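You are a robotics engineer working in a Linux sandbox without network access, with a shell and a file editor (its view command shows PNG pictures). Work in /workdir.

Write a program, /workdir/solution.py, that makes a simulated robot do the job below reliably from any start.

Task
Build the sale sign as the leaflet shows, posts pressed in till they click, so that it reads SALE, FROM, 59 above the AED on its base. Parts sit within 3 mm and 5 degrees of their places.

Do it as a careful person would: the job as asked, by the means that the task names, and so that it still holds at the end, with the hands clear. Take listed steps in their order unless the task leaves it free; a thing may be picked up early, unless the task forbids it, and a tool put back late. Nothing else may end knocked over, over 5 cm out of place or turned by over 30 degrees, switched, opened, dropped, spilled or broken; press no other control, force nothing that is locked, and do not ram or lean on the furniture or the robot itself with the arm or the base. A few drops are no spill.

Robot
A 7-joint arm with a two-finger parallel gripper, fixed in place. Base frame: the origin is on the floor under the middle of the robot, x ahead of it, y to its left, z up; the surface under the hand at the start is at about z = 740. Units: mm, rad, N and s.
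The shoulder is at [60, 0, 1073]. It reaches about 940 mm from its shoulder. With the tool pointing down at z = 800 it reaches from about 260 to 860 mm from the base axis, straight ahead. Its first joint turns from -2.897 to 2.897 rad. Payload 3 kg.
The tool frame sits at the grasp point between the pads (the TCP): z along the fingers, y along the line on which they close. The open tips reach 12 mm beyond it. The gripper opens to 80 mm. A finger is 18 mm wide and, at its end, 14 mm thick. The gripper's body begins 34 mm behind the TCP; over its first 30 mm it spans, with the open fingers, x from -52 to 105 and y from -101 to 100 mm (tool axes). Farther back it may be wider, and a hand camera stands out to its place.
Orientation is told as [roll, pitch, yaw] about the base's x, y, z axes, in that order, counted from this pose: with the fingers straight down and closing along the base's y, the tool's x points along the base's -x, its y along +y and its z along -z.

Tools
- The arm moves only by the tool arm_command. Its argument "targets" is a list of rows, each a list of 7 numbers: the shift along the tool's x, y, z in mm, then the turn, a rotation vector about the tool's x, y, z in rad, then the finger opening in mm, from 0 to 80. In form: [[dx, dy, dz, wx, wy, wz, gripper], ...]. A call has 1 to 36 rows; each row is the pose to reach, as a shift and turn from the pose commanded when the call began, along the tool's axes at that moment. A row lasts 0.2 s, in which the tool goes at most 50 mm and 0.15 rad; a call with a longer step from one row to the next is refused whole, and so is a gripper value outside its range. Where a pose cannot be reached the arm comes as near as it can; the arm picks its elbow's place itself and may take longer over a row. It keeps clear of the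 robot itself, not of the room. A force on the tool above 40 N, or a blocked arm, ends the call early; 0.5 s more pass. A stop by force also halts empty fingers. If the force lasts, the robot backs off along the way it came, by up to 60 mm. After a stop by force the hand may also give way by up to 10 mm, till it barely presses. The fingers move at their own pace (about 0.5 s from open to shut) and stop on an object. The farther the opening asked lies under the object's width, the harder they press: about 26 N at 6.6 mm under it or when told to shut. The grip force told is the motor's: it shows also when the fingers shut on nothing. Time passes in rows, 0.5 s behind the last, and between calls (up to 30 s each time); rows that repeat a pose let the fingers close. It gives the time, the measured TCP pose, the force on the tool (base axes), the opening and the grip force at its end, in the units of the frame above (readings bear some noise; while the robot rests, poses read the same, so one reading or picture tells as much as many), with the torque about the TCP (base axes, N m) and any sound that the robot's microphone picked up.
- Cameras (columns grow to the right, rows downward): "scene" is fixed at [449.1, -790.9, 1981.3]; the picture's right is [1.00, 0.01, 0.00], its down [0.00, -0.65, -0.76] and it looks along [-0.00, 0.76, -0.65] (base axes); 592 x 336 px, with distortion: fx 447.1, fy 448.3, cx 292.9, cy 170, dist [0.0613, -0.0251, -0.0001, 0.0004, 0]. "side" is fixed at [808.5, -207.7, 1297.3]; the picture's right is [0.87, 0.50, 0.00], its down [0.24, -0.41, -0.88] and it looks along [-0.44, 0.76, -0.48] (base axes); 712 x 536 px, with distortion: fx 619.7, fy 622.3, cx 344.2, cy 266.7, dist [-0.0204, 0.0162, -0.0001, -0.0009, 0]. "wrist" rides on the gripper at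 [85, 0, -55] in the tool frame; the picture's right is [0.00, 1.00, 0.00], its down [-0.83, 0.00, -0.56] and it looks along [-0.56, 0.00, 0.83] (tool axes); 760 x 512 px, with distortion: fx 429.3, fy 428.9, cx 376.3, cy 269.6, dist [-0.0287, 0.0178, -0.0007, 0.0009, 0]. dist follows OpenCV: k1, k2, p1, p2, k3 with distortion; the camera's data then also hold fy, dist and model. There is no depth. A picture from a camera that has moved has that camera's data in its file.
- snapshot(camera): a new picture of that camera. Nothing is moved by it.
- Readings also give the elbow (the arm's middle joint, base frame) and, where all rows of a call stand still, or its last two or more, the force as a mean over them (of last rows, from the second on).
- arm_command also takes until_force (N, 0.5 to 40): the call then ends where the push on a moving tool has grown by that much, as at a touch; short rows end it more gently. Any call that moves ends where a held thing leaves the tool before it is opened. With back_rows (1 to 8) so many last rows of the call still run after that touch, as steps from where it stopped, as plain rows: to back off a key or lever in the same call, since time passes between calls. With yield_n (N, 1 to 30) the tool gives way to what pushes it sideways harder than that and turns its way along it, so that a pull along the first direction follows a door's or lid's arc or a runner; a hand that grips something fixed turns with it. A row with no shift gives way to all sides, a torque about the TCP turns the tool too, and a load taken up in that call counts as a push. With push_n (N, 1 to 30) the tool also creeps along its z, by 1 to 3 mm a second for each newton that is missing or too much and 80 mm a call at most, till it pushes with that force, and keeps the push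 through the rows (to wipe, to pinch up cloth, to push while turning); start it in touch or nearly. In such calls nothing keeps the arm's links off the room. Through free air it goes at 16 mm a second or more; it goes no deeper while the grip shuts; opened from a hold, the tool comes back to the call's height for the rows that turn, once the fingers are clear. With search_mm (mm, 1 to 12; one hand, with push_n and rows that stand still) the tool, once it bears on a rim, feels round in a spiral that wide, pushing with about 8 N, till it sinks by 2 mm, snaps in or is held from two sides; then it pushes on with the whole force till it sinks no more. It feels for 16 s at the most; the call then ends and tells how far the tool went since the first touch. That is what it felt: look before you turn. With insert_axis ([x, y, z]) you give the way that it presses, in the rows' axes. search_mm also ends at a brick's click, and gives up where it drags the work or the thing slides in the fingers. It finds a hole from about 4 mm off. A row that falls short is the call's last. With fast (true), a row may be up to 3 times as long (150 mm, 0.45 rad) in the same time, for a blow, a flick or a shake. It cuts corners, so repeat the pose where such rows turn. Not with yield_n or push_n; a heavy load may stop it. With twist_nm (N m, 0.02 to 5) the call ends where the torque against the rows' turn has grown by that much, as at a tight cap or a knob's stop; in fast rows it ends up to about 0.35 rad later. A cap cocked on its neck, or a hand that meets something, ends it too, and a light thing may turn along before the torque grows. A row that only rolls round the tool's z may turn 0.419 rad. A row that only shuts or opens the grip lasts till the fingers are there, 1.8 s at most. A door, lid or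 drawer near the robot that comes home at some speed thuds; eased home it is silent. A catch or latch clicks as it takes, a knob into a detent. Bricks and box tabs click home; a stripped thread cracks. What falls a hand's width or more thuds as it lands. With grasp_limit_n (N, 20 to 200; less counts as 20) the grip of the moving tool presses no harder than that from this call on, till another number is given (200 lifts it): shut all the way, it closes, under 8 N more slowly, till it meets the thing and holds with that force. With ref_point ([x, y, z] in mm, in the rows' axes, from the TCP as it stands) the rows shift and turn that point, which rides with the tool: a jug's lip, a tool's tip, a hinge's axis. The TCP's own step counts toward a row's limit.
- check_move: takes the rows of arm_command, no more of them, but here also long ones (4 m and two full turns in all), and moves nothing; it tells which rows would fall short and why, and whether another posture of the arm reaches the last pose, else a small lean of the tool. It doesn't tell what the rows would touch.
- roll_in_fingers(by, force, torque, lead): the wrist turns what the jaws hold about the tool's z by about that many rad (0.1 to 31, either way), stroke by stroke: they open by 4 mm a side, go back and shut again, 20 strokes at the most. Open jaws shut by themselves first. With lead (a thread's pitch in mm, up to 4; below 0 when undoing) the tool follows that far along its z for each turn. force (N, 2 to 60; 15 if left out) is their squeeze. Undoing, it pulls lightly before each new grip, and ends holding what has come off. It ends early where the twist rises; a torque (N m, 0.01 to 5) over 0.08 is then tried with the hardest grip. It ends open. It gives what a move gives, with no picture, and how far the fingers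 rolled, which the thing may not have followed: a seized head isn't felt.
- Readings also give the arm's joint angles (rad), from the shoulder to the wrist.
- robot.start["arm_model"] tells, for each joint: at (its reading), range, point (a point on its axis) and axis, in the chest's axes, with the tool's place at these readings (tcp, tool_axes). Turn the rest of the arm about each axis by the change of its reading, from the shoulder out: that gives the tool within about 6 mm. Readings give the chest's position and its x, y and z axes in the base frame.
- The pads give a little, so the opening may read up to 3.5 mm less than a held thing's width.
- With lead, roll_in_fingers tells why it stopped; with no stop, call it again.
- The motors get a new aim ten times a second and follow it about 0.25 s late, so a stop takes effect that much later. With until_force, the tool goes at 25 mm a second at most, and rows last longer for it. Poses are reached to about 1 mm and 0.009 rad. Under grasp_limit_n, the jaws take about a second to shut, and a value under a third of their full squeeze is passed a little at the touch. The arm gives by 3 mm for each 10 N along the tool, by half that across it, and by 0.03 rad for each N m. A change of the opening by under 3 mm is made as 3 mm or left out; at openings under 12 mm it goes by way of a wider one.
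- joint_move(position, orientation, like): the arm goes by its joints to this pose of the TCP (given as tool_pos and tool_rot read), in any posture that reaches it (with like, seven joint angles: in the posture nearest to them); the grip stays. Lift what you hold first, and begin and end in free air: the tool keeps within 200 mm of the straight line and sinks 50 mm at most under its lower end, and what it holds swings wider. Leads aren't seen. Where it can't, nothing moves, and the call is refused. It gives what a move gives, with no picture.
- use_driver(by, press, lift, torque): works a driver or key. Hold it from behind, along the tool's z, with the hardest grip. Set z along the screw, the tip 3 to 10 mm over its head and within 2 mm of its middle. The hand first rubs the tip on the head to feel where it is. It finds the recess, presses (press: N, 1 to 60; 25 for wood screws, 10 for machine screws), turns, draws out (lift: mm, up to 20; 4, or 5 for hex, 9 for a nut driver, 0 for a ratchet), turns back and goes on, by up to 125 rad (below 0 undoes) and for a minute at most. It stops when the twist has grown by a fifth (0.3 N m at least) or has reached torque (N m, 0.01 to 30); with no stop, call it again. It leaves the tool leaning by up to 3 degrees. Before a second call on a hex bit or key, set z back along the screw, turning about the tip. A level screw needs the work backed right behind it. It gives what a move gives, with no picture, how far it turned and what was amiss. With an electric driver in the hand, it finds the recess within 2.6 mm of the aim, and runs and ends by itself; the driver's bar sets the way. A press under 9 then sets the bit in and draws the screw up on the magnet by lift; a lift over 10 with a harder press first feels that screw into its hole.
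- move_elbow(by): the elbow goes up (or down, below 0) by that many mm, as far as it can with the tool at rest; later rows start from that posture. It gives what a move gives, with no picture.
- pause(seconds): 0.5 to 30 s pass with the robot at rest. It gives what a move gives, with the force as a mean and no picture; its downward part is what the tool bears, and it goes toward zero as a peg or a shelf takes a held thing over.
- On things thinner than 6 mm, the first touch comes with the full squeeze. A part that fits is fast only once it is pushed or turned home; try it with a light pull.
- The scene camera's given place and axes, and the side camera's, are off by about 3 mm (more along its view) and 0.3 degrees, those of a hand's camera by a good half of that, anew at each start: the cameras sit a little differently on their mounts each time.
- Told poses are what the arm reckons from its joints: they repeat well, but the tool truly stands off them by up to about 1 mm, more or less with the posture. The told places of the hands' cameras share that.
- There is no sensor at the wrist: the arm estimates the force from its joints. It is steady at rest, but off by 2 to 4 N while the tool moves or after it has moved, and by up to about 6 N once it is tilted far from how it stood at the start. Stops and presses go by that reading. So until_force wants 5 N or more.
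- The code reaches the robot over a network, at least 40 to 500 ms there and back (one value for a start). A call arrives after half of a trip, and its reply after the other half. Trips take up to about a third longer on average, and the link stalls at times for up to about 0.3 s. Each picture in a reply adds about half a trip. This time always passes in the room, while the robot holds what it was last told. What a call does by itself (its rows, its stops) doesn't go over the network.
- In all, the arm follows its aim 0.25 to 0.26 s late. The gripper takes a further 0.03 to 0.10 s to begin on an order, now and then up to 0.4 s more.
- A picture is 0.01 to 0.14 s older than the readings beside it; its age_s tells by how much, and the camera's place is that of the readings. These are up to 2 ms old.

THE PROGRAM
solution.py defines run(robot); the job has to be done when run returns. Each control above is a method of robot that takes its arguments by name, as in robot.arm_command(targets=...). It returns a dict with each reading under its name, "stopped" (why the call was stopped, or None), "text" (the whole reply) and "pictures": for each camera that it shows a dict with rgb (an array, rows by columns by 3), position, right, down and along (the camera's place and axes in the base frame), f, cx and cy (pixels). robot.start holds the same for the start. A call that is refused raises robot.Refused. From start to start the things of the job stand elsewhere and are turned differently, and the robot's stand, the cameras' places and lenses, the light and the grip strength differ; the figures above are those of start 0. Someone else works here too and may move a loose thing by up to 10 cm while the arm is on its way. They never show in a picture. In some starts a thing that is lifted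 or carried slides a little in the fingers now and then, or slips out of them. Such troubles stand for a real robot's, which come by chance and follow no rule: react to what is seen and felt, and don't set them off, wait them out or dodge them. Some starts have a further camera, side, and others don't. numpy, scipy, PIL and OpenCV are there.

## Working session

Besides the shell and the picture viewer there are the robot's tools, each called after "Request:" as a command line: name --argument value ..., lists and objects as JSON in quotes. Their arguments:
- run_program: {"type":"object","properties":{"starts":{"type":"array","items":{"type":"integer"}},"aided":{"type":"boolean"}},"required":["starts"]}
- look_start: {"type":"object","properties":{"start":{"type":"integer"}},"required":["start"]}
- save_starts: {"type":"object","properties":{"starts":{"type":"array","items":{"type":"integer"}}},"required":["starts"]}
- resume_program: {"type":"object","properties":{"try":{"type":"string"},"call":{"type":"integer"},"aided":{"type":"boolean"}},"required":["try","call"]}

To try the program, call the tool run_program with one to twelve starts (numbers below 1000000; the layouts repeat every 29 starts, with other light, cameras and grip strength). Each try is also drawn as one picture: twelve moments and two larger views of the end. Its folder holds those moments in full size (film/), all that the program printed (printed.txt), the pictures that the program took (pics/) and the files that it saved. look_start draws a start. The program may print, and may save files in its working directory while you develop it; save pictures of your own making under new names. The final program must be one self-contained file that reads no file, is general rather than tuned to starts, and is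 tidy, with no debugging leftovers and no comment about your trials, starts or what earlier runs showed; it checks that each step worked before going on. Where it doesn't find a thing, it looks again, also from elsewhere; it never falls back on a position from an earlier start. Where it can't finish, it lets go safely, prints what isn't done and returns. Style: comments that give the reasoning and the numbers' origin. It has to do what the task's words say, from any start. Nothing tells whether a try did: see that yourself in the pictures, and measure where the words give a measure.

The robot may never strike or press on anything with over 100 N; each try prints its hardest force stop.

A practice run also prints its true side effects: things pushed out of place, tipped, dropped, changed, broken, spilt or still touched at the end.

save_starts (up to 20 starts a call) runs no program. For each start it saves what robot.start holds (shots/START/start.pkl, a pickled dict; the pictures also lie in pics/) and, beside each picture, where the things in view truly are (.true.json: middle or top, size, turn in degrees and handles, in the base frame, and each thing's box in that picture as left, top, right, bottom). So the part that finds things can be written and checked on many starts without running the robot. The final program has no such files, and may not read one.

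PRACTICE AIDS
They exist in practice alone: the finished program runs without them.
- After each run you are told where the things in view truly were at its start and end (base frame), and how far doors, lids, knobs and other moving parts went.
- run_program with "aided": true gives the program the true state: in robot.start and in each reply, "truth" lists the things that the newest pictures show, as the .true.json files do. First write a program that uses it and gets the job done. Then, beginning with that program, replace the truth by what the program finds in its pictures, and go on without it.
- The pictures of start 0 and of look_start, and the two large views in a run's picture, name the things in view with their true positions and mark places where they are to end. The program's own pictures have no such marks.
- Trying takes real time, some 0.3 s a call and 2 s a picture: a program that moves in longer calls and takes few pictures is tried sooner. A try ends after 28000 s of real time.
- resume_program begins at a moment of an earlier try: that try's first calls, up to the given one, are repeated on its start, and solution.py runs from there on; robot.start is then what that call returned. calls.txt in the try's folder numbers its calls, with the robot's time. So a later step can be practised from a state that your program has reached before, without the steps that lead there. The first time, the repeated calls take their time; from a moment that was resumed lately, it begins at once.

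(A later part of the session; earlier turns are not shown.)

Request:
run_program --starts '[160,161,162,163,164,165,166,167,168,169,170,171]'

```text
start 160: the program ran to its end; ended at 645 s after 325 calls; force stops 0; side effects: none; picture: runs/055_start160/film.png
truly, at the start (base frame, mm): sign base middle [529.0, 409.0, 757.0], turned -99.0 degrees; number nine card middle [234.0, 632.0, 798.0], turned -28.0 degrees; number five card middle [384.0, 551.0, 798.0], turned -28.0 degrees; red word strip middle [258.0, 477.0, 768.0], turned -28.0 degrees; white word strip middle [287.0, 529.0, 773.0], turned -28.0 degrees; black top bar middle [548.0, 176.0, 748.0], turned 18.0 degrees; long post middle [752.0, 300.0, 862.0], turned -26.0 degrees; short post middle [698.0, 327.0, 809.0], turned -26.0 degrees; long post middle [806.0, 274.0, 862.0], turned -26.0 degrees
truly, at the end (base frame, mm): sign base middle [529.0, 409.0, 757.0], turned -99.0 degrees; number nine card middle [523.0, 369.0, 824.0], turned -99.0 degrees; number five card middle [536.0, 449.0, 824.0], turned -99.0 degrees; red word strip middle [529.0, 410.0, 894.0], turned -99.0 degrees; white word strip middle [530.0, 410.0, 939.0], turned -99.0 degrees; black top bar middle [530.0, 410.0, 974.0], turned -99.0 degrees; long post middle [517.0, 329.0, 868.0], turned 81.0 degrees; short post middle [529.0, 409.0, 814.0], turned -99.0 degrees; long post middle [542.0, 490.0, 868.0], turned 81.0 degrees; number three card middle [309.0, 591.0, 798.0], turned -28.0 degrees; card rack middle [279.0, 536.0, 751.0], turned -28.0 degrees
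Trying again: the short post slipped out of the fingers.
The sign is built.

start 161: the program ran to its end; ended at 554 s after 318 calls; force stops 0; side effects: none; picture: runs/055_start161/film.png
truly, at the start (base frame, mm): sign base middle [422.0, 580.0, 757.0], turned 45.0 degrees; number nine card middle [120.0, 864.0, 798.0], turned -60.0 degrees; number five card middle [204.0, 716.0, 798.0], turned -60.0 degrees; red word strip middle [59.0, 719.0, 768.0], turned -60.0 degrees; white word strip middle [111.0, 749.0, 773.0], turned -60.0 degrees; black top bar middle [489.0, 383.0, 748.0], turned 20.0 degrees; long post middle [633.0, 518.0, 862.0], turned -25.0 degrees; short post middle [579.0, 544.0, 809.0], turned -25.0 degrees; long post middle [687.0, 493.0, 862.0], turned -25.0 degrees
truly, at the end (base frame, mm): sign base middle [422.0, 580.0, 757.0], turned 45.0 degrees; number nine card middle [451.0, 608.0, 824.0], turned 45.0 degrees; number five card middle [392.0, 551.0, 824.0], turned 44.0 degrees; red word strip middle [422.0, 580.0, 894.0], turned 44.0 degrees; white word strip middle [423.0, 580.0, 939.0], turned 45.0 degrees; black top bar middle [422.0, 580.0, 974.0], turned -135.0 degrees; long post middle [364.0, 523.0, 868.0], turned -136.0 degrees; short post middle [422.0, 580.0, 814.0], turned -135.0 degrees; long post middle [480.0, 637.0, 868.0], turned 45.0 degrees; post holder middle [633.0, 518.0, 754.0], turned -25.0 degrees; sale sign leaflet middle [717.0, 733.0, 873.0], turned -36.0 degrees
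Trying again: the first long post slipped out of the fingers.
Trying again: the top bar has shifted in the fingers.
The sign is built.

start 162: the program ran to its end; ended at 443 s after 260 calls; force stops 0; side effects: none; picture: runs/055_start162/film.png
truly, at the start (base frame, mm): sign base middle [453.0, 474.0, 757.0], turned 85.0 degrees; number nine card middle [272.0, 790.0, 798.0], turned -38.0 degrees; number five card middle [407.0, 687.0, 798.0], turned -38.0 degrees; red word strip middle [271.0, 633.0, 768.0], turned -38.0 degrees; white word strip middle [307.0, 681.0, 773.0], turned -38.0 degrees; black top bar middle [409.0, 207.0, 748.0], turned 83.0 degrees; long post middle [731.0, 409.0, 862.0], turned -23.0 degrees; short post middle [676.0, 432.0, 809.0], turned -23.0 degrees; long post middle [786.0, 385.0, 862.0], turned -23.0 degrees; number three card middle [339.0, 739.0, 798.0], turned -38.0 degrees; card rack middle [301.0, 689.0, 751.0], turned -38.0 degrees
truly, at the end (base frame, mm): sign base middle [453.0, 474.0, 757.0], turned 85.0 degrees; number nine card middle [457.0, 516.0, 824.0], turned 84.0 degrees; number five card middle [449.0, 434.0, 824.0], turned 84.0 degrees; red word strip middle [453.0, 474.0, 894.0], turned 84.0 degrees; white word strip middle [453.0, 475.0, 939.0], turned 85.0 degrees; black top bar middle [453.0, 474.0, 974.0], turned -96.0 degrees; long post middle [445.0, 393.0, 868.0], turned 85.0 degrees; short post middle [453.0, 474.0, 814.0], turned -95.0 degrees; long post middle [460.0, 556.0, 868.0], turned -96.0 degrees; sale sign leaflet middle [734.0, 683.0, 873.0], turned -47.0 degrees; post holder middle [731.0, 409.0, 754.0], turned -23.0 degrees
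The 5 has shifted in the fingers, so it is set down and taken anew.
Trying again: the top bar has shifted in the fingers.
The sign is built.

start 163: the program ran to its end; ended at 430 s after 246 calls; force stops 0; side effects: none; picture: runs/055_start163/film.png
truly, at the start (base frame, mm): sign base middle [714.0, -7.0, 757.0], turned -55.0 degrees; number nine card middle [711.0, 403.0, 798.0], turned -87.0 degrees; number five card middle [719.0, 233.0, 798.0], turned -87.0 degrees; red word strip middle [590.0, 302.0, 768.0], turned -87.0 degrees; white word strip middle [650.0, 305.0, 773.0], turned -87.0 degrees; black top bar middle [520.0, -224.0, 748.0], turned -134.0 degrees; long post middle [804.0, -268.0, 862.0], turned -86.0 degrees; short post middle [799.0, -208.0, 809.0], turned -86.0 degrees; long post middle [808.0, -328.0, 862.0], turned -86.0 degrees; card rack middle [652.0, 315.0, 751.0], turned -87.0 degrees; number three card middle [715.0, 318.0, 798.0], turned -87.0 degrees
truly, at the end (base frame, mm): sign base middle [714.0, -7.0, 757.0], turned -55.0 degrees; number nine card middle [738.0, -41.0, 824.0], turned -55.0 degrees; number five card middle [690.0, 27.0, 824.0], turned -55.0 degrees; red word strip middle [713.0, -7.0, 894.0], turned -55.0 degrees; white word strip middle [714.0, -7.0, 939.0], turned -55.0 degrees; black top bar middle [714.0, -7.0, 974.0], turned -55.0 degrees; long post middle [667.0, 60.0, 868.0], turned 125.0 degrees; short post middle [714.0, -7.0, 814.0], turned 125.0 degrees; long post middle [760.0, -74.0, 868.0], turned 124.0 degrees; post holder middle [804.0, -268.0, 754.0], turned -86.0 degrees
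The sign is built.

start 164: the program ran to its end; ended at 676 s after 312 calls; force stops 0; side effects: none; picture: runs/055_start164/film.png
truly, at the start (base frame, mm): sign base middle [517.0, 633.0, 757.0], turned -45.0 degrees; number nine card middle [180.0, 838.0, 798.0], turned -43.0 degrees; number five card middle [306.0, 723.0, 798.0], turned -43.0 degrees; red word strip middle [166.0, 681.0, 768.0], turned -43.0 degrees; white word strip middle [207.0, 725.0, 773.0], turned -43.0 degrees; black top bar middle [380.0, 482.0, 748.0], turned 157.0 degrees; long post middle [689.0, 392.0, 862.0], turned -73.0 degrees; short post middle [672.0, 449.0, 809.0], turned -73.0 degrees; long post middle [707.0, 334.0, 862.0], turned -73.0 degrees
truly, at the end (base frame, mm): sign base middle [514.0, 608.0, 757.0], turned -44.0 degrees; number nine card middle [543.0, 580.0, 824.0], turned -44.0 degrees; number five card middle [485.0, 637.0, 824.0], turned -44.0 degrees; red word strip middle [221.0, 640.0, 782.0], turned -43.0 degrees; white word strip middle [203.0, 664.0, 773.0], turned -42.0 degrees; black top bar middle [380.0, 482.0, 748.0], turned 157.0 degrees; long post middle [455.0, 665.0, 868.0], turned 136.0 degrees; short post middle [514.0, 608.0, 814.0], turned 136.0 degrees; long post middle [572.0, 551.0, 868.0], turned -44.0 degrees
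Trying again: the FROM slipped out of the fingers.
Trying again: the fingers missed the FROM.
Trying again: the FROM is not where it was.
Cannot go on: the FROM cannot be brought within reach.
Not in place: FROM, SALE, top bar.

start 165: the program ran to its end; ended at 430 s after 254 calls; force stops 0; side effects: none; picture: runs/055_start165/film.png
truly, at the start (base frame, mm): sign base middle [359.0, 343.0, 757.0], turned 22.0 degrees; number nine card middle [302.0, 756.0, 798.0], turned -49.0 degrees; number five card middle [413.0, 628.0, 798.0], turned -49.0 degrees; red word strip middle [269.0, 602.0, 768.0], turned -49.0 degrees; white word strip middle [315.0, 642.0, 773.0], turned -49.0 degrees; black top bar middle [542.0, 527.0, 748.0], turned -28.0 degrees; long post middle [598.0, 207.0, 862.0], turned -76.0 degrees; short post middle [583.0, 265.0, 809.0], turned -76.0 degrees; long post middle [612.0, 149.0, 862.0], turned -76.0 degrees; post holder middle [598.0, 207.0, 754.0], turned -76.0 degrees
truly, at the end (base frame, mm): sign base middle [359.0, 343.0, 757.0], turned 22.0 degrees; number nine card middle [397.0, 359.0, 824.0], turned 23.0 degrees; number five card middle [321.0, 327.0, 824.0], turned 23.0 degrees; red word strip middle [359.0, 344.0, 894.0], turned 22.0 degrees; white word strip middle [359.0, 343.0, 939.0], turned 22.0 degrees; black top bar middle [359.0, 343.0, 974.0], turned -157.0 degrees; long post middle [435.0, 374.0, 868.0], turned -157.0 degrees; short post middle [359.0, 343.0, 814.0], turned 22.0 degrees; long post middle [284.0, 312.0, 868.0], turned 22.0 degrees; post holder middle [598.0, 207.0, 754.0], turned -76.0 degrees
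The 9 has shifted in the fingers, so it is set down and taken anew.
The sign is built.

start 166: the program ran to its end; ended at 490 s after 300 calls; force stops 0; side effects: none; picture: runs/055_start166/film.png
truly, at the start (base frame, mm): sign base middle [523.0, 537.0, 757.0], turned -117.0 degrees; number nine card middle [356.0, 841.0, 798.0], turned -60.0 degrees; number five card middle [443.0, 695.0, 798.0], turned -60.0 degrees; red word strip middle [297.0, 696.0, 768.0], turned -60.0 degrees; white word strip middle [349.0, 726.0, 773.0], turned -60.0 degrees; black top bar middle [517.0, 233.0, 748.0], turned 176.0 degrees; long post middle [683.0, 333.0, 862.0], turned -54.0 degrees; short post middle [648.0, 381.0, 809.0], turned -54.0 degrees; long post middle [719.0, 285.0, 862.0], turned -54.0 degrees
truly, at the end (base frame, mm): sign base middle [523.0, 538.0, 757.0], turned -117.0 degrees; number nine card middle [504.0, 502.0, 824.0], turned -117.0 degrees; number five card middle [541.0, 574.0, 824.0], turned -118.0 degrees; red word strip middle [523.0, 538.0, 894.0], turned -117.0 degrees; white word strip middle [523.0, 537.0, 939.0], turned -118.0 degrees; black top bar middle [523.0, 537.0, 974.0], turned 63.0 degrees; long post middle [485.0, 465.0, 868.0], turned 63.0 degrees; short post middle [523.0, 538.0, 814.0], turned -117.0 degrees; long post middle [560.0, 610.0, 868.0], turned -117.0 degrees; number three card middle [392.0, 748.0, 798.0], turned -60.0 degrees; card rack middle [339.0, 717.0, 751.0], turned -60.0 degrees
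Trying again: the top bar is not where it was.
The sign is built.

start 167: the program ran to its end; ended at 409 s after 237 calls; force stops 0; side effects: none; picture: runs/055_start167/film.png
truly, at the start (base frame, mm): sign base middle [482.0, 580.0, 757.0], turned -164.0 degrees; number nine card middle [59.0, 791.0, 798.0], turned -17.0 degrees; number five card middle [221.0, 740.0, 798.0], turned -17.0 degrees; red word strip middle [112.0, 643.0, 768.0], turned -17.0 degrees; white word strip middle [130.0, 701.0, 773.0], turned -17.0 degrees; black top bar middle [463.0, 212.0, 748.0], turned -87.0 degrees; long post middle [648.0, 420.0, 862.0], turned -58.0 degrees; short post middle [616.0, 471.0, 809.0], turned -58.0 degrees; long post middle [680.0, 369.0, 862.0], turned -58.0 degrees
truly, at the end (base frame, mm): sign base middle [482.0, 580.0, 757.0], turned -164.0 degrees; number nine card middle [442.0, 569.0, 824.0], turned -164.0 degrees; number five card middle [521.0, 591.0, 824.0], turned -164.0 degrees; red word strip middle [483.0, 580.0, 894.0], turned -164.0 degrees; white word strip middle [482.0, 580.0, 939.0], turned -164.0 degrees; black top bar middle [483.0, 580.0, 974.0], turned -164.0 degrees; long post middle [404.0, 558.0, 868.0], turned -164.0 degrees; short post middle [482.0, 580.0, 814.0], turned -164.0 degrees; long post middle [561.0, 603.0, 868.0], turned 16.0 degrees; number three card middle [140.0, 765.0, 798.0], turned -17.0 degrees; card rack middle [121.0, 706.0, 751.0], turned -17.0 degrees; sale sign leaflet middle [652.0, 762.0, 873.0], turned -42.0 degrees
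The sign is built.

start 168: the program ran to its end; ended at 475 s after 238 calls; force stops 0; side effects: none; picture: runs/055_start168/film.png
truly, at the start (base frame, mm): sign base middle [362.0, 433.0, 757.0], turned -34.0 degrees; number nine card middle [226.0, 759.0, 798.0], turned -79.0 degrees; number five card middle [259.0, 592.0, 798.0], turned -79.0 degrees; red word strip middle [122.0, 641.0, 768.0], turned -79.0 degrees; white word strip middle [181.0, 653.0, 773.0], turned -79.0 degrees; black top bar middle [477.0, 65.0, 748.0], turned 100.0 degrees; long post middle [658.0, 316.0, 862.0], turned -49.0 degrees; short post middle [618.0, 361.0, 809.0], turned -49.0 degrees; long post middle [698.0, 271.0, 862.0], turned -49.0 degrees
truly, at the end (base frame, mm): sign base middle [363.0, 433.0, 757.0], turned -34.0 degrees; number nine card middle [396.0, 410.0, 824.0], turned -34.0 degrees; number five card middle [329.0, 456.0, 824.0], turned -35.0 degrees; red word strip middle [363.0, 432.0, 894.0], turned -35.0 degrees; white word strip middle [363.0, 433.0, 939.0], turned -34.0 degrees; black top bar middle [363.0, 433.0, 974.0], turned -34.0 degrees; long post middle [430.0, 386.0, 868.0], turned 145.0 degrees; short post middle [363.0, 433.0, 814.0], turned -34.0 degrees; long post middle [295.0, 479.0, 868.0], turned -34.0 degrees
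The sign is built.

start 169: the program ran to its end; ended at 532 s after 276 calls; force stops 0; side effects: none; picture: runs/055_start169/film.png
truly, at the start (base frame, mm): sign base middle [477.0, 515.0, 757.0], turned 121.0 degrees; number nine card middle [289.0, 817.0, 798.0], turned -63.0 degrees; number five card middle [367.0, 666.0, 798.0], turned -63.0 degrees; red word strip middle [222.0, 675.0, 768.0], turned -63.0 degrees; white word strip middle [275.0, 703.0, 773.0], turned -63.0 degrees; black top bar middle [612.0, 568.0, 748.0], turned 136.0 degrees; long post middle [635.0, 327.0, 862.0], turned -9.0 degrees; short post middle [575.0, 336.0, 809.0], turned -9.0 degrees; long post middle [694.0, 318.0, 862.0], turned -9.0 degrees; number three card middle [328.0, 742.0, 798.0], turned -63.0 degrees; post holder middle [635.0, 327.0, 754.0], turned -9.0 degrees; card rack middle [272.0, 713.0, 751.0], turned -63.0 degrees
truly, at the end (base frame, mm): sign base middle [477.0, 515.0, 757.0], turned 121.0 degrees; number nine card middle [456.0, 550.0, 824.0], turned 120.0 degrees; number five card middle [497.0, 480.0, 824.0], turned 121.0 degrees; red word strip middle [476.0, 515.0, 894.0], turned 121.0 degrees; white word strip middle [477.0, 515.0, 939.0], turned 121.0 degrees; black top bar middle [477.0, 515.0, 974.0], turned 121.0 degrees; long post middle [518.0, 445.0, 868.0], turned 121.0 degrees; short post middle [477.0, 515.0, 814.0], turned -60.0 degrees; long post middle [435.0, 585.0, 868.0], turned 121.0 degrees; sale sign leaflet middle [745.0, 634.0, 873.0], turned -43.0 degrees; number three card middle [313.0, 724.0, 798.0], turned -63.0 degrees
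The sign is built.

start 170: the program ran to its end; ended at 398 s after 238 calls; force stops 0; side effects: none; picture: runs/055_start170/film.png
truly, at the start (base frame, mm): sign base middle [466.0, 259.0, 757.0], turned -11.0 degrees; number nine card middle [541.0, 594.0, 798.0], turned -74.0 degrees; number five card middle [588.0, 431.0, 798.0], turned -74.0 degrees; red word strip middle [447.0, 468.0, 768.0], turned -74.0 degrees; white word strip middle [505.0, 485.0, 773.0], turned -74.0 degrees; black top bar middle [507.0, 62.0, 748.0], turned -83.0 degrees; long post middle [697.0, 87.0, 862.0], turned -93.0 degrees; short post middle [701.0, 147.0, 809.0], turned -93.0 degrees; long post middle [694.0, 27.0, 862.0], turned -93.0 degrees; number three card middle [565.0, 512.0, 798.0], turned -74.0 degrees; card rack middle [505.0, 495.0, 751.0], turned -74.0 degrees
truly, at the end (base frame, mm): sign base middle [466.0, 259.0, 757.0], turned -11.0 degrees; number nine card middle [506.0, 252.0, 824.0], turned -11.0 degrees; number five card middle [427.0, 267.0, 824.0], turned -11.0 degrees; red word strip middle [466.0, 259.0, 894.0], turned -11.0 degrees; white word strip middle [467.0, 259.0, 939.0], turned -11.0 degrees; black top bar middle [467.0, 259.0, 974.0], turned -11.0 degrees; long post middle [546.0, 244.0, 868.0], turned 169.0 degrees; short post middle [466.0, 259.0, 814.0], turned -11.0 degrees; long post middle [386.0, 275.0, 868.0], turned -11.0 degrees; post holder middle [698.0, 87.0, 754.0], turned -93.0 degrees
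The sign is built.

start 171: the program ran to its end; ended at 383 s after 227 calls; force stops 0; side effects: none; picture: runs/055_start171/film.png
truly, at the start (base frame, mm): sign base middle [404.0, 596.0, 757.0], turned -135.0 degrees; number nine card middle [165.0, 764.0, 798.0], turned -72.0 degrees; number five card middle [218.0, 602.0, 798.0], turned -72.0 degrees; red word strip middle [76.0, 634.0, 768.0], turned -72.0 degrees; white word strip middle [133.0, 653.0, 773.0], turned -72.0 degrees; black top bar middle [397.0, 247.0, 748.0], turned -73.0 degrees; long post middle [636.0, 348.0, 862.0], turned -59.0 degrees; short post middle [605.0, 399.0, 809.0], turned -59.0 degrees; long post middle [667.0, 297.0, 862.0], turned -59.0 degrees; post holder middle [636.0, 348.0, 754.0], turned -59.0 degrees
truly, at the end (base frame, mm): sign base middle [404.0, 596.0, 757.0], turned -135.0 degrees; number nine card middle [375.0, 567.0, 824.0], turned -136.0 degrees; number five card middle [434.0, 624.0, 824.0], turned -135.0 degrees; red word strip middle [404.0, 596.0, 894.0], turned -136.0 degrees; white word strip middle [404.0, 596.0, 939.0], turned -135.0 degrees; black top bar middle [405.0, 596.0, 974.0], turned 44.0 degrees; long post middle [346.0, 538.0, 868.0], turned -136.0 degrees; short post middle [404.0, 596.0, 814.0], turned -135.0 degrees; long post middle [462.0, 653.0, 868.0], turned -136.0 degrees; number three card middle [193.0, 684.0, 798.0], turned -72.0 degrees; card rack middle [133.0, 664.0, 751.0], turned -72.0 degrees; sale sign leaflet middle [648.0, 719.0, 873.0], turned -50.0 degrees
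The sign is built.
```

View /workdir/runs/055_start164/film.png

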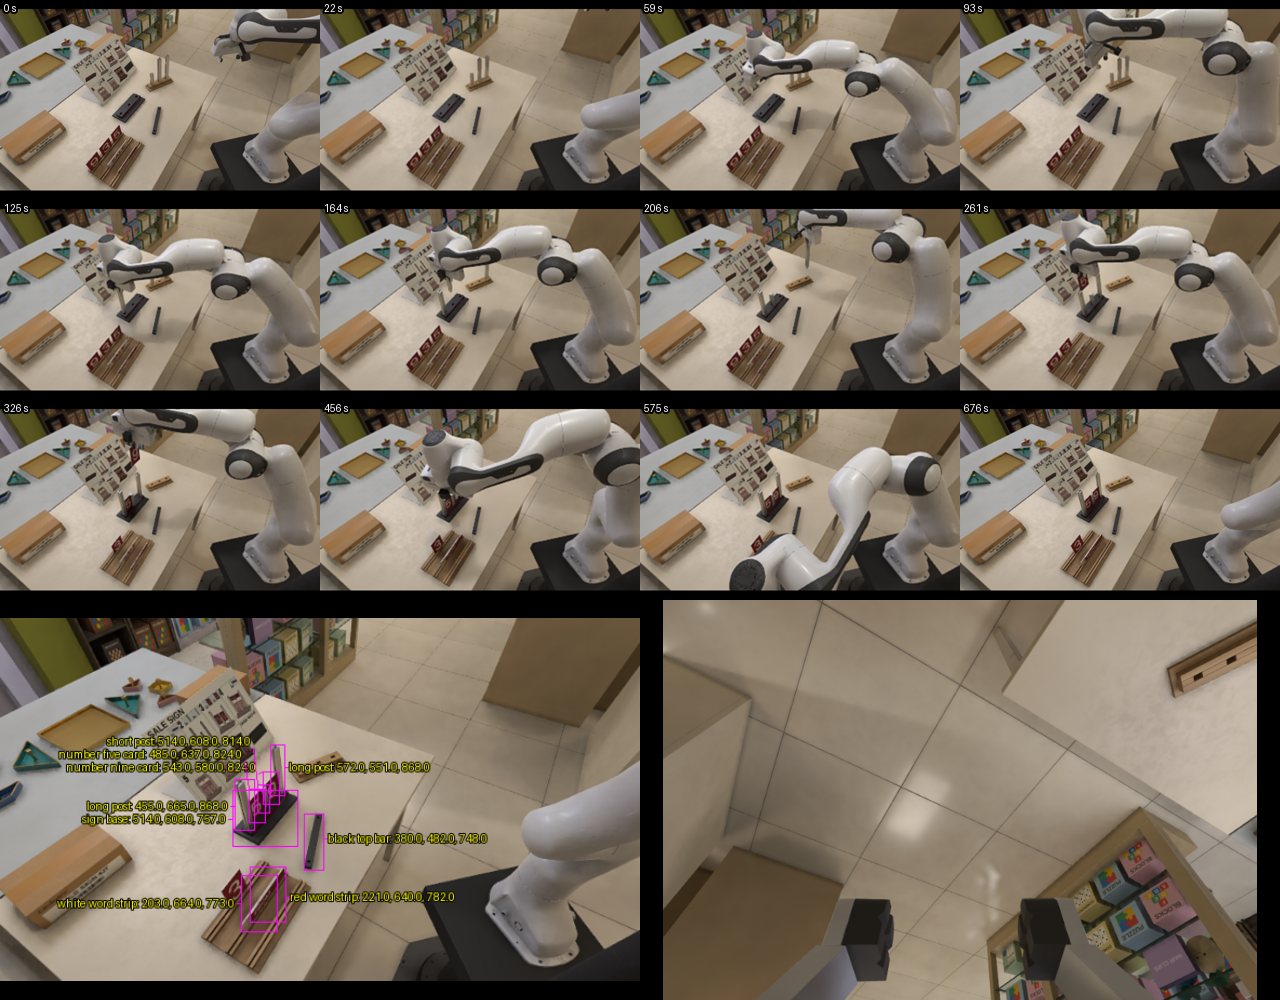

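```bash
cd /workdir; ls runs/055_start164 runs/055_start164/pics | tail -60; cat runs/055_start164/printed.txt; tail -120 runs/055_start164/calls.txt | cut -c1-170
```

```text
245_wrist.json
245_wrist.png
248_wrist.json
248_wrist.png
252_wrist.json
252_wrist.png
256_wrist.json
256_wrist.png
258_wrist.json
258_wrist.png
264_wrist.json
264_wrist.png
268_wrist.json
268_wrist.png
271_wrist.json
271_wrist.png
274_wrist.json
274_wrist.png
277_wrist.json
277_wrist.png
281_wrist.json
281_wrist.png
284_wrist.json
284_wrist.png
288_wrist.json
288_wrist.png
294_wrist.json
294_wrist.png
297_wrist.json
297_wrist.png
300_wrist.json
300_wrist.png
303_wrist.json
303_wrist.png
307_wrist.json
307_wrist.png
310_wrist.json
310_wrist.png
313_wrist.json
313_wrist.png
316_wrist.json
316_wrist.png
320_wrist.json
320_wrist.png
334_wrist.json
334_wrist.png
337_wrist.json
337_wrist.png
340_wrist.json
340_wrist.png
343_wrist.json
343_wrist.png
346_wrist.json
346_wrist.png
349_wrist.json
349_wrist.png
353_wrist.json
353_wrist.png
356_wrist.json
356_wrist.png
Trying again: the FROM slipped out of the fingers.
Trying again: the fingers missed the FROM.
Trying again: the FROM is not where it was.
Cannot go on: the FROM cannot be brought within reach.
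Not in place: FROM, SALE, top bar.
193 381.2 s joint_move
194 382.5 s pause
195 382.9 s snapshot
196 386.0 s joint_move
197 387.4 s pause
198 387.7 s snapshot
199 392.6 s joint_move
200 394.0 s pause
201 394.4 s snapshot
202 403.0 s joint_move
203 404.4 s pause
204 404.7 s snapshot
205 407.7 s joint_move
206 409.1 s pause
207 409.4 s snapshot
208 413.9 s joint_move
209 415.3 s pause
210 415.7 s snapshot
211 423.2 s arm_command
212 426.0 s joint_move
213 427.4 s pause
214 427.7 s snapshot
215 430.9 s joint_move
216 435.7 s arm_command
217 436.1 s snapshot
218 438.8 s arm_command
219 439.2 s snapshot
220 445.3 s arm_command
221 446.5 s arm_command
222 448.3 s arm_command
223 451.1 s joint_move
224 452.4 s pause
225 452.8 s snapshot
226 455.9 s joint_move
227 457.2 s pause
228 457.6 s snapshot
229 462.5 s joint_move
230 463.8 s pause
231 464.3 s snapshot
232 472.4 s joint_move
233 473.7 s pause
234 474.1 s snapshot
235 477.0 s joint_move
236 478.4 s pause
237 478.8 s snapshot
238 483.4 s joint_move
239 484.8 s pause
240 485.1 s snapshot
241 495.5 s joint_move
242 496.9 s pause
243 497.3 s snapshot
244 500.6 s joint_move
245 503.4 s joint_move
246 504.7 s pause
247 505.0 s snapshot
248 511.1 s arm_command
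249 513.2 s joint_move
250 515.2 s joint_move
251 516.6 s pause
252 516.9 s snapshot
253 521.8 s joint_move
254 523.1 s pause
255 523.5 s snapshot
256 526.6 s joint_move
257 528.0 s pause
258 528.3 s snapshot
259 533.4 s joint_move
260 534.7 s pause
261 535.0 s snapshot
262 543.3 s joint_move
263 544.7 s pause
264 545.0 s snapshot
265 548.0 s joint_move
266 549.4 s pause
267 549.8 s snapshot
268 554.4 s joint_move
269 555.7 s pause
270 556.0 s snapshot
271 567.9 s joint_move
272 569.3 s pause
273 569.6 s snapshot
274 574.8 s joint_move
275 576.1 s pause
276 576.5 s snapshot
277 583.4 s arm_command
278 588.2 s joint_move
279 592.5 s joint_move
280 594.0 s pause
281 596.5 s arm_command
282 598.1 s arm_command
283 599.6 s arm_command
284 600.7 s arm_command
285 601.9 s arm_command
286 603.4 s arm_command
287 606.5 s joint_move
288 607.9 s pause
289 608.2 s snapshot
290 611.4 s joint_move
291 612.8 s pause
292 613.1 s snapshot
293 618.0 s joint_move
294 619.4 s pause
295 619.8 s snapshot
296 628.8 s joint_move
297 630.1 s pause
298 630.4 s snapshot
299 632.6 s joint_move
300 633.9 s pause
301 634.3 s snapshot
302 637.0 s joint_move
303 638.4 s pause
304 638.7 s snapshot
305 640.7 s joint_move
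306 642.0 s pause
307 642.4 s snapshot
308 644.5 s joint_move
309 645.8 s pause
310 646.2 s snapshot
311 670.2 s arm_command
312 675.9 s arm_command
```

```bash
cd /workdir; sed -n 165,194p runs/055_start164/calls.txt | cut -c1-100 | tr '\n' ';'; ls runs/055_start164/pics | grep png | tr '\n' ' '; cat dev/raw.py
```

```text
165 326.0 s joint_move;166 326.4 s snapshot;167 331.6 s arm_command;168 331.9 s snapshot;169 333.7 s arm_command;170 334.1 s snapshot;171 336.5 s arm_command;172 336.9 s snapshot;173 345.1 s arm_command;174 346.1 s arm_command;175 347.4 s arm_command;176 349.2 s arm_command;177 351.7 s joint_move;178 354.0 s joint_move;179 355.4 s pause;180 355.8 s snapshot;181 359.6 s joint_move;182 360.9 s pause;183 361.3 s snapshot;184 366.2 s arm_command;185 366.6 s snapshot;186 368.4 s arm_command;187 370.9 s arm_command;188 371.3 s snapshot;189 373.3 s arm_command;190 374.9 s joint_move;191 377.2 s pause;192 378.5 s arm_command;193 381.2 s joint_move;194 382.5 s pause;000_scene.png 000_side.png 000_wrist.png 001_wrist.png 007_wrist.png 011_wrist.png 014_wrist.png 018_wrist.png 022_wrist.png 027_wrist.png 031_wrist.png 035_wrist.png 039_wrist.png 044_wrist.png 050_wrist.png 062_wrist.png 067_wrist.png 070_wrist.png 073_wrist.png 077_wrist.png 080_wrist.png 082_wrist.png 092_wrist.png 095_wrist.png 098_wrist.png 102_wrist.png 104_wrist.png 106_wrist.png 109_wrist.png 111_wrist.png 121_wrist.png 123_wrist.png 126_wrist.png 130_wrist.png 132_wrist.png 134_wrist.png 136_wrist.png 147_wrist.png 149_wrist.png 153_wrist.png 156_wrist.png 158_wrist.png 160_wrist.png 162_wrist.png 171_wrist.png 176_wrist.png 186_wrist.png 191_wrist.png 193_wrist.png 196_wrist.png 200_wrist.png 202_wrist.png 204_wrist.png 206_wrist.png 215_wrist.png 218_wrist.png 221_wrist.png 224_wrist.png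 231_wrist.png 235_wrist.png 238_wrist.png 241_wrist.png 245_wrist.png 248_wrist.png 252_wrist.png 256_wrist.png 258_wrist.png 264_wrist.png 268_wrist.png 271_wrist.png 274_wrist.png 277_wrist.png 281_wrist.png 284_wrist.png 288_wrist.png 294_wrist.png 297_wrist.png 300_wrist.png 303_wrist.png 307_wrist.png 310_wrist.png 313_wrist.png 316_wrist.png 320_wrist.png 334_wrist.png 337_wrist.png 340_wrist.png 343_wrist.png 346_wrist.png 349_wrist.png 353_wrist.png 356_wrist.png # raw.py run start cols width x0,y0,x1,y1 pic pic ...
import sys,glob,cv2,numpy as np
r,s,cols,w=map(int,sys.argv[1:5]); x0,y0,x1,y1=map(int,sys.argv[5].split(','))
ims=[]
for n in sys.argv[6:]:
    im=cv2.imread(f'/workdir/runs/{r:03d}_start{s}/pics/{int(n):03d}_wrist.png')[y0:y1,x0:x1]
    im=cv2.resize(im,(w,int(w*im.shape[0]/im.shape[1])),interpolation=cv2.INTER_CUBIC)
    cv2.putText(im,n,(5,18),0,0.6,(0,255,255),2); ims.append(im)
while len(ims)%cols: ims.append(ims[0]*0)
cv2.imwrite('/workdir/v/sheet.png',np.vstack([np.hstack(ims[i:i+cols]) for i in range(0,len(ims),cols)]))
```

```bash
cd /workdir; python dev/raw.py 55 164 4 480 0,0,760,512 221 224 231 235 238 241 256 258 264 268 284 288 294 297 316 320 334 337 340 343
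```

```text
(no output)
```

View /workdir/v/sheet.png

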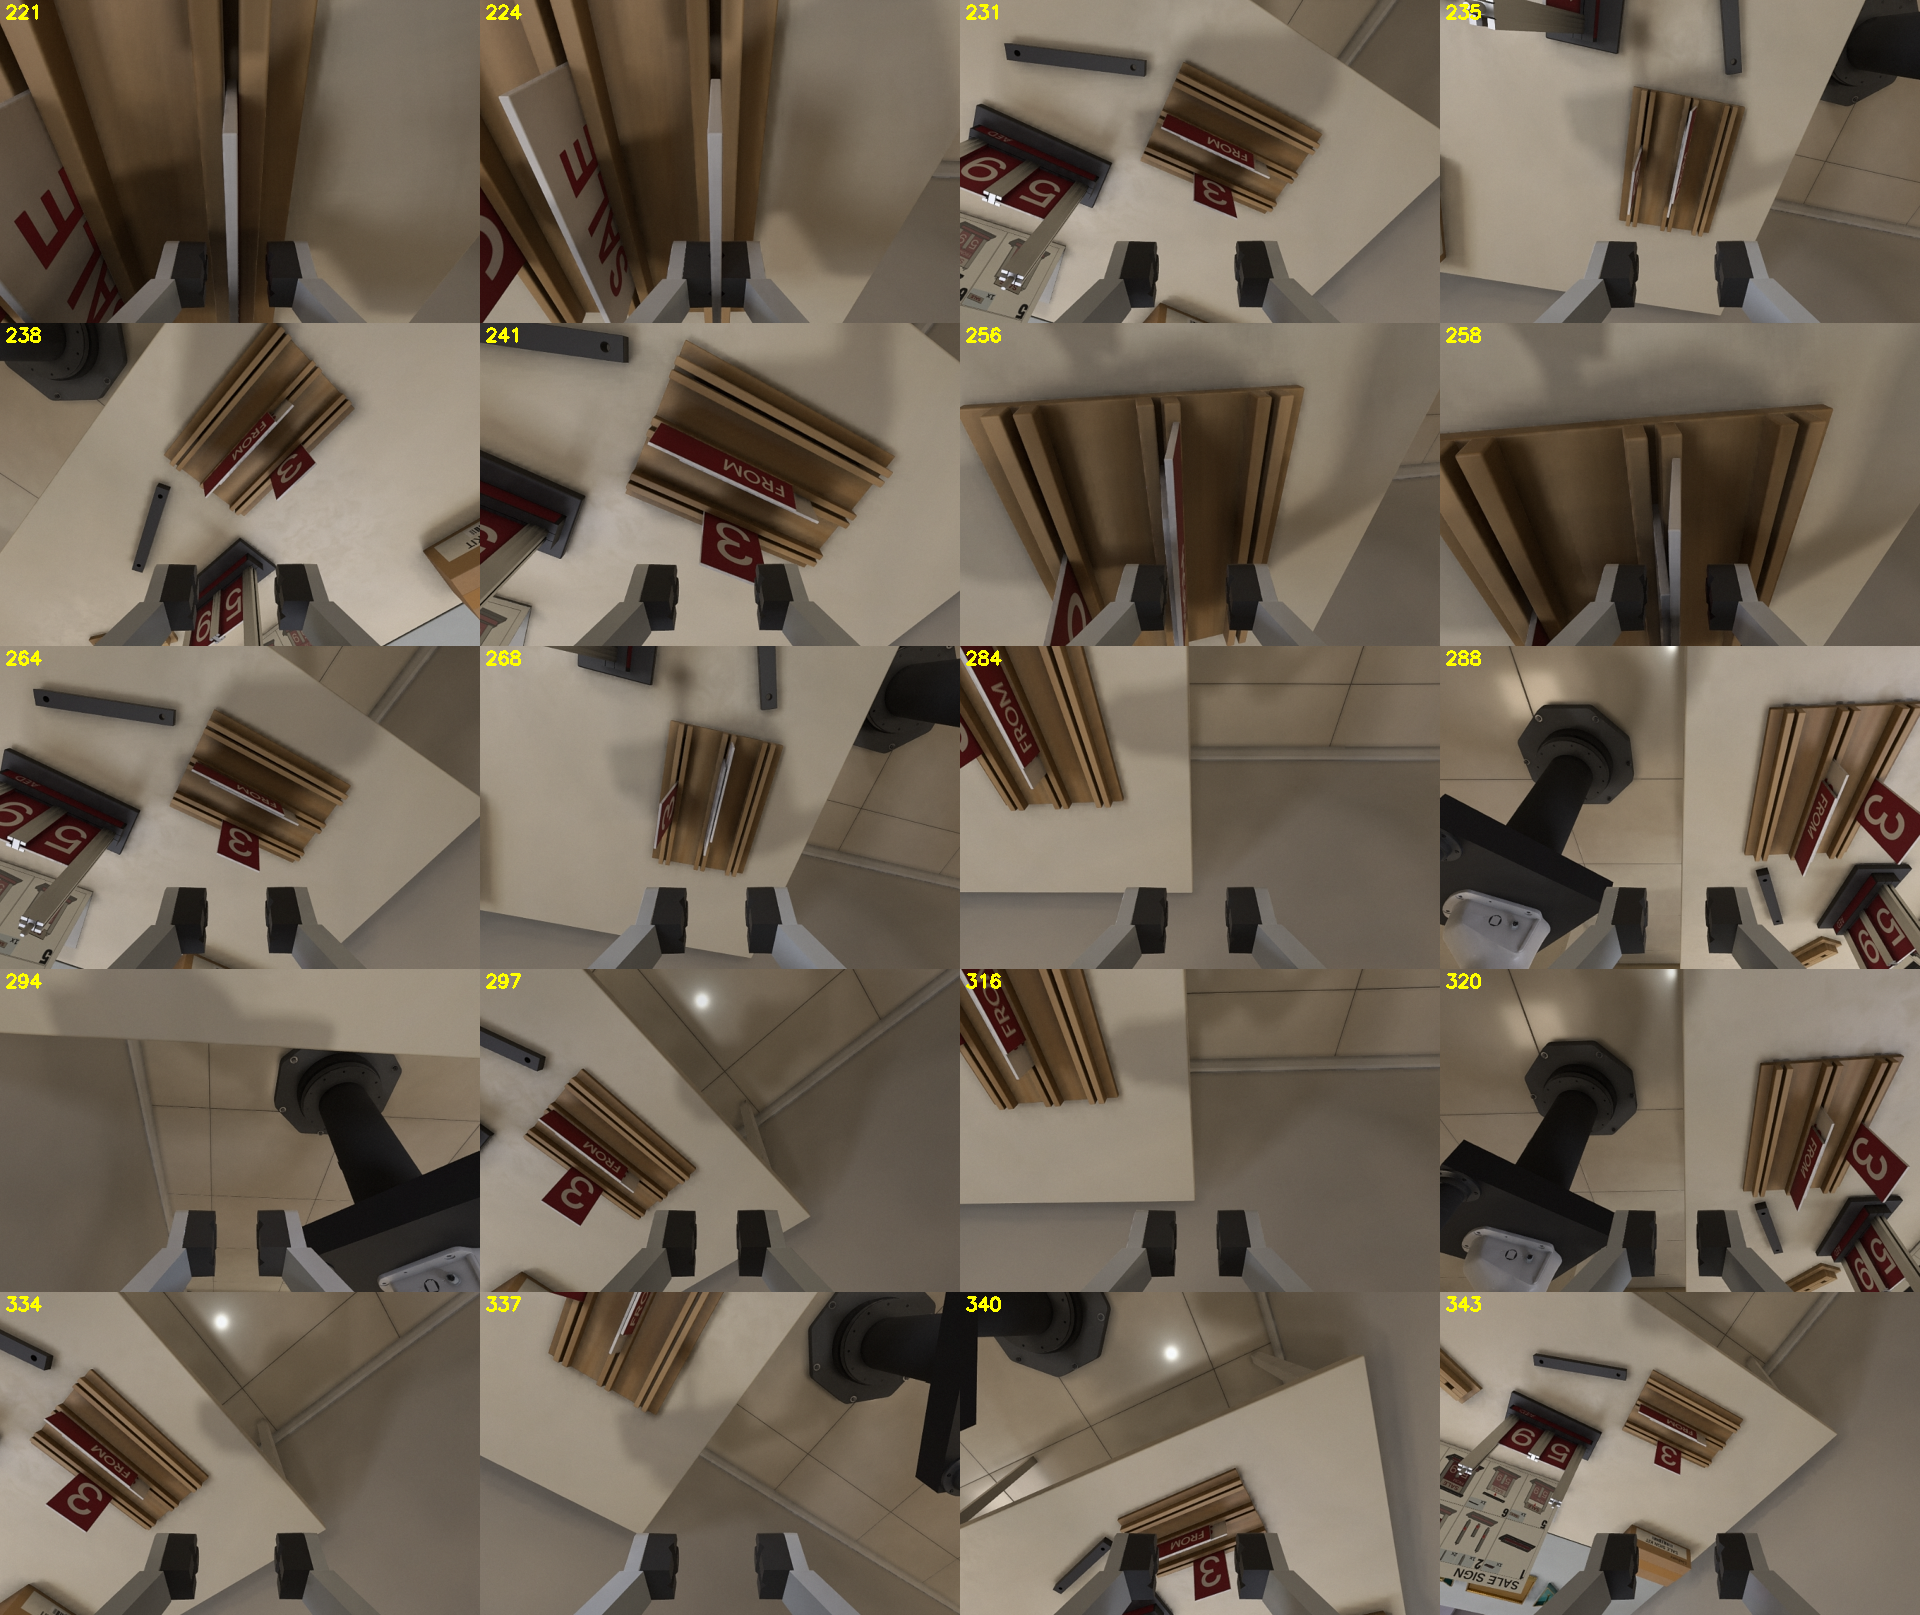

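```bash
cd /workdir; cat src/50_plan.py
```

```text
# ----------------------------------------------------------------------------
# Where the arm can go
# ----------------------------------------------------------------------------

# The hand in the tool frame, from its description and from pictures of it.
HAND = skin([box(21, 103, (-34, -66)), box(29, 103, (-66, -105)), box(38, 95, (-105, -150)),   # body
             box((-53, -28), 35, (-40, -80)),                           # the box on its back
             box((72, 110), 15, (-46, -84)), box((28, 85), 8, (-66, -100))], 8)     # camera and stalk
TABLE_TOP = Thing("table", Shape([box(1, 1, 1)]), at(z=TABLE))
TABLE_TOP.shape.hull = TABLE_TOP.shape.boxes = np.array([box(2000, 2000, (-300, 0))])


def distance(points, things, most=120.0, exact=False):
    """From each point to the nearest of the things, up to a limit; below 0 inside one. Unless exact, slots count as filled."""
    flat = points.reshape(-1, 3)
    nearest = np.full(len(flat), float(most))
    for thing in things:
        p = carry(inv(thing.T), flat)
        hull = thing.shape.boxes if exact else thing.shape.hull
        near = np.nonzero(((p > hull[:, 0].min(0) - nearest.max()) & (p < hull[:, 1].max(0) + nearest.max())).all(1))[0]
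        for low, high in hull:
            beyond = np.maximum(low - p[near], p[near] - high)
            nearest[near] = np.minimum(nearest[near], norm(np.maximum(beyond, 0), axis=1) + np.minimum(beyond.max(1), 0))
    return nearest.reshape(points.shape[:-1])


def room(poses, points, things):
    """For each pose, the least distance of points that ride with it from the things."""
    return distance(carry(np.array(poses), points), things, 30).min(1)


def hand_room(poses, opening, things):
    """Room left once the hand is given 4 mm and the fingers, which have to come close, 1 mm."""
    things = things + [TABLE_TOP]
    return np.minimum(room(poses, HAND, things) - 4, room(poses, skin(finger_boxes(opening), 6), things) - 1)


def line(A, B, step=20.0):
    """Poses from A to B, both included."""
    change = untwist(inv(A) @ B)
    count = int(max(norm(change[:3]), norm(change[3:]) * 150) / step) + 2
    return [A @ twist(change * share) for share in np.linspace(0, 1, count)]


class Kinematics:
    """The arm as robot.start["arm_model"] describes it, for many postures at once."""

    def __init__(self, start):
        model = start["arm_model"]
        chest = pose(start["chest position"], np.array(start["chest axes"]).T)
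        self.zero = np.array(model["at"])
        self.low, self.high = np.array(model["range"]).T + [[0.05], [-0.05]]
        self.low[3] = 0.72          # the elbow is straight at 0.47; stopping here costs 6 mm of reach
        self.low[5] = 0.25          # at 0 the fifth and seventh axes are parallel, and the wrist loses a freedom
        self.point = carry(chest, model["point"])
        self.axis = np.array(model["axis"]) @ chest[:3, :3].T
        self.axis /= norm(self.axis, axis=1, keepdims=True)
        self.cross = np.cross(np.eye(3)[None], self.axis[:, None])
        self.tool = chest @ pose(model["tcp"], np.array(model["tool_axes"]).T)
        self.shoulder = self.point[1]
        self.refused = []           # postures to which the robot found no way
        # A table of the wrist's three joints, and how each entry turns the tool.
        self.bends = grid(*np.linspace(self.low, self.high, 16).T[4:])
        self.bent = self.forward(np.c_[np.tile(self.zero[:4], (len(self.bends), 1)), self.bends])[:, :3, :3].reshape(-1, 9)
        # Balls (link, middle, radius) round elbow, forearm and wrist. The forearm bulges to one side.
        elbow, wrist, tcp = self.point[3], self.point[4], self.tool[:3, 3]
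        hinge, forearm, side, back = self.axis[3], self.axis[4], self.axis[5], -self.tool[:3, 2]
        head = tcp + back * ((wrist - tcp) @ back)
        balls = ([(3, elbow + hinge * s, 62) for s in (-55, 0, 55)]
                 + [(4, wrist - forearm * s, 60) for s in (220, 270, 320)]
                 + [(4, wrist - forearm * s + side * out, r) for s, out, r in ((180, 45, 50), (140, 70, 40), (100, 80, 38), (55, 85, 42))]
                 + [(4, wrist + side * s, 52) for s in (-20, 15, 50, 85)]
                 + [(5, (wrist + head) / 2, 52)] + [(5, head + back * s, 50) for s in (-25, 10, 45)]
                 + [(6, tcp + back * s, 48) for s in (125, 150)])
        self.ball_link, self.ball_middle, self.ball_radius = (np.array(column) for column in zip(*balls))

    def links(self, q):
        """How each link has moved since the start: (postures, 7, 4, 4)."""
        turn = (np.atleast_2d(q) - self.zero)[..., None, None]
        R = np.eye(3) + np.sin(turn) * self.cross + (1 - np.cos(turn)) * (self.cross @ self.cross)
        T = np.zeros(R.shape[:2] + (4, 4))
        T[..., :3, :3], T[..., 3, 3] = R, 1
        T[..., :3, 3] = self.point - (R @ self.point[..., None])[..., 0]
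        for j in range(1, 7):
            T[:, j] = T[:, j - 1] @ T[:, j]
        return T

    def forward(self, q):
        return self.links(q)[:, 6] @ self.tool

    def balls(self, q):
        L = self.links(q)[:, self.ball_link]
        return (L[..., :3, :3] @ self.ball_middle[..., None])[..., 0] + L[..., :3, 3]

    def room(self, q, things):
        """Room left once the arm is given 10 mm."""
        return (distance(self.balls(q), things + [TABLE_TOP]) - self.ball_radius).min(1) - 10

    def solve(self, goal, seeds):
        """The least change of each seed that reaches the goal, and which of them do."""
        q = np.clip(np.atleast_2d(seeds), self.low, self.high)
        for _ in range(25):
            L = self.links(q)
            T = L[:, 6] @ self.tool
            turn = Rotation.from_matrix(goal[:3, :3] @ T[:, :3, :3].transpose(0, 2, 1)).as_rotvec()
            miss = np.c_[(goal[:3, 3] - T[:, :3, 3]) / 300, turn]       # 300 mm weigh as 1 rad
            good = norm(miss, axis=1) < 1e-3
            if good.all():
                break
            axis = (L[..., :3, :3] @ self.axis[..., None])[..., 0]
            point = (L[..., :3, :3] @ self.point[..., None])[..., 0] + L[..., :3, 3]
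            J = np.concatenate([np.cross(axis, T[:, None, :3, 3] - point) / 300, axis], 2)
            for _ in range(2):      # the second time without the joints that push on their limits
                step = (J @ np.linalg.solve(J.transpose(0, 2, 1) @ J + 3e-4 * np.eye(6), miss[..., None]))[..., 0]
                J = J * ~(((q <= self.low) & (step < 0)) | ((q >= self.high) & (step > 0)))[..., None]
            q = np.clip(q + step * np.minimum(1, 0.4 / (abs(step).max(1, keepdims=True) + 1e-9)), self.low, self.high)
        return q, good

    def within_reach(self, T):
        """A quick test: shoulder to wrist is 713 mm at most, and the wrist lies 207 behind and 88 beside the TCP."""
        p = carry(inv(T), self.shoulder)
        return np.hypot(np.hypot(p[0], p[1]) - 88, p[2] + 207) < 713

    def seeds(self, T):
        """Postures with the elbow above, swung more or less to either side, and the wrist bent to suit."""
        x, y, z = carry(T, [0, 0, -207]) - self.shoulder
        stretch = np.clip(np.hypot(x, y) / 800, 0.4, 1)
        q = np.array([[np.arctan2(y, x) - swing * 0.6, 2 * stretch - 1.1 - (z + 50) / 600, swing, 3.9 - 2.9 * stretch, 0, 0, 0]
                      for swing in (0, -0.4, 0.4, -0.8, 0.8, -1.3, 1.3)])
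        wanted = self.links(q)[:, 3, :3, :3].transpose(0, 2, 1) @ T[:3, :3]
        q[:, 4:] = self.bends[(wanted.reshape(-1, 9) @ self.bent.T).argmax(1)]
        return q

    def follow(self, poses, things, seeds=None):
        """The best postures along these poses, with their cost; None if out of reach or in collision."""
        if not all(self.within_reach(T) for T in poses):
            return None
        q = self.seeds(poses[0]) if seeds is None else np.atleast_2d(seeds)
        path = np.zeros((len(q), 0, 7))
        for T in poses:
            q, good = self.solve(T, q)
            q, path = q[good], np.concatenate([path, q[:, None]], 1)[good]
            if not len(q):
                return None
        free = self.room(path.reshape(-1, 7), things).reshape(len(q), -1).min(1)
        slack = np.minimum(path - self.low, self.high - path).min((1, 2))
        barred = (free < 0) | np.any([abs(path[:, 0] - other)[:, :6].max(1) < 0.15 for other in self.refused], 0)
        cost = (abs(q[:, 2]) + 0.06 * np.maximum(30 - free, 0) + 6 * np.maximum(0.2 - slack, 0)
                + 3 * np.maximum(0.6 - path[..., 5].min(1), 0) + 1e3 * barred)
        return (cost.min(), path[cost.argmin()]) if cost.min() < 1e3 else None

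    def route(self, q_from, q_to, opening, things, load):
        """A free way between two postures: straight up, over by the joints, straight down.

        Gives the postures of the joint moves; the first lies above q_from and the last above q_to.
        `load` are the points, in the tool frame, of what the hand holds.
        """
        def spare(q):
            poses = self.forward(q)
            free = np.minimum(hand_room(poses, opening, things), self.room(q, things))
            return free if load is None else np.minimum(free, room(poses, load, things + [TABLE_TOP]) - 4)

        def rungs(q):
            """Postures above this one. Far out the arm gets higher if it draws in, and a leaning hand may have to back out."""
            T, ladders = self.forward(q)[0], []
            inward = unit((self.shoulder - T[:3, 3]) * (1, 1, 0))
            for way in (UP, UP + 0.12 * inward, UP + 0.3 * inward, unit(UP - T[:3, 2]), unit(UP + inward), -T[:3, 2]):
                found = [q]
                for height in range(25, 330, 25):
                    above, good = self.solve(at(*height * way) @ T, found[-1])
                    if not good[0]:
                        break
                    found.append(above[0])
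                free = spare(np.array(found))
                blocked = np.cumsum(free < min(free[0], 3) - 2) > 0
                ladders.append([q for q, f, b in zip(found, free, blocked) if f > 10 and not b])
                if len(ladders[-1]) > (6 if len(ladders) < 3 else 2):
                    break
            return max(ladders, key=len)

        def free_between(a, b, margin=10):
            q = np.linspace(a, b, int(abs(b - a) @ (40, 40, 25, 25, 15, 15, 8)) + 2)
            return all(spare(q[k::4]).min() > margin for k in (2, 0, 1, 3) if k < len(q))

        ups, downs = rungs(np.array(q_from)), rungs(np.array(q_to))
        pairs = sorted(itertools.product(*({*range(0, len(rung), 2), len(rung) - 1} - {-1} for rung in (ups, downs))), key=sum)
        for margin, (i, j) in itertools.product((24, 10), pairs):
            if spare(np.array([ups[i], downs[j]])).min() > margin and free_between(ups[i], downs[j], margin):
                return [ups[i], downs[j]]
        # Far out the arm cannot go high, so draw in towards the robot on the way.
        for up, down in zip(ups[-1:] + ups[:1], downs[-1:] + downs[:1]) if ups and downs else ():
            for lean, bend in ((-0.1, 1.5), (-0.3, 1.7), (-0.6, 2.0), (0.1, 1.9)):
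                a, b = ([q[0] + 0.7 * q[2], lean, 0, bend, 0, np.pi - bend + lean, q[6]] for q in (up, down))
                for way in ([up, (np.array(a) + b) / 2, down], [up, a, down], [up, b, down], [up, a, b, down]):
                    way = np.array(way)
                    if all(free_between(p, q) for p, q in zip(way, way[1:])):
                        return list(way)
        return None
```

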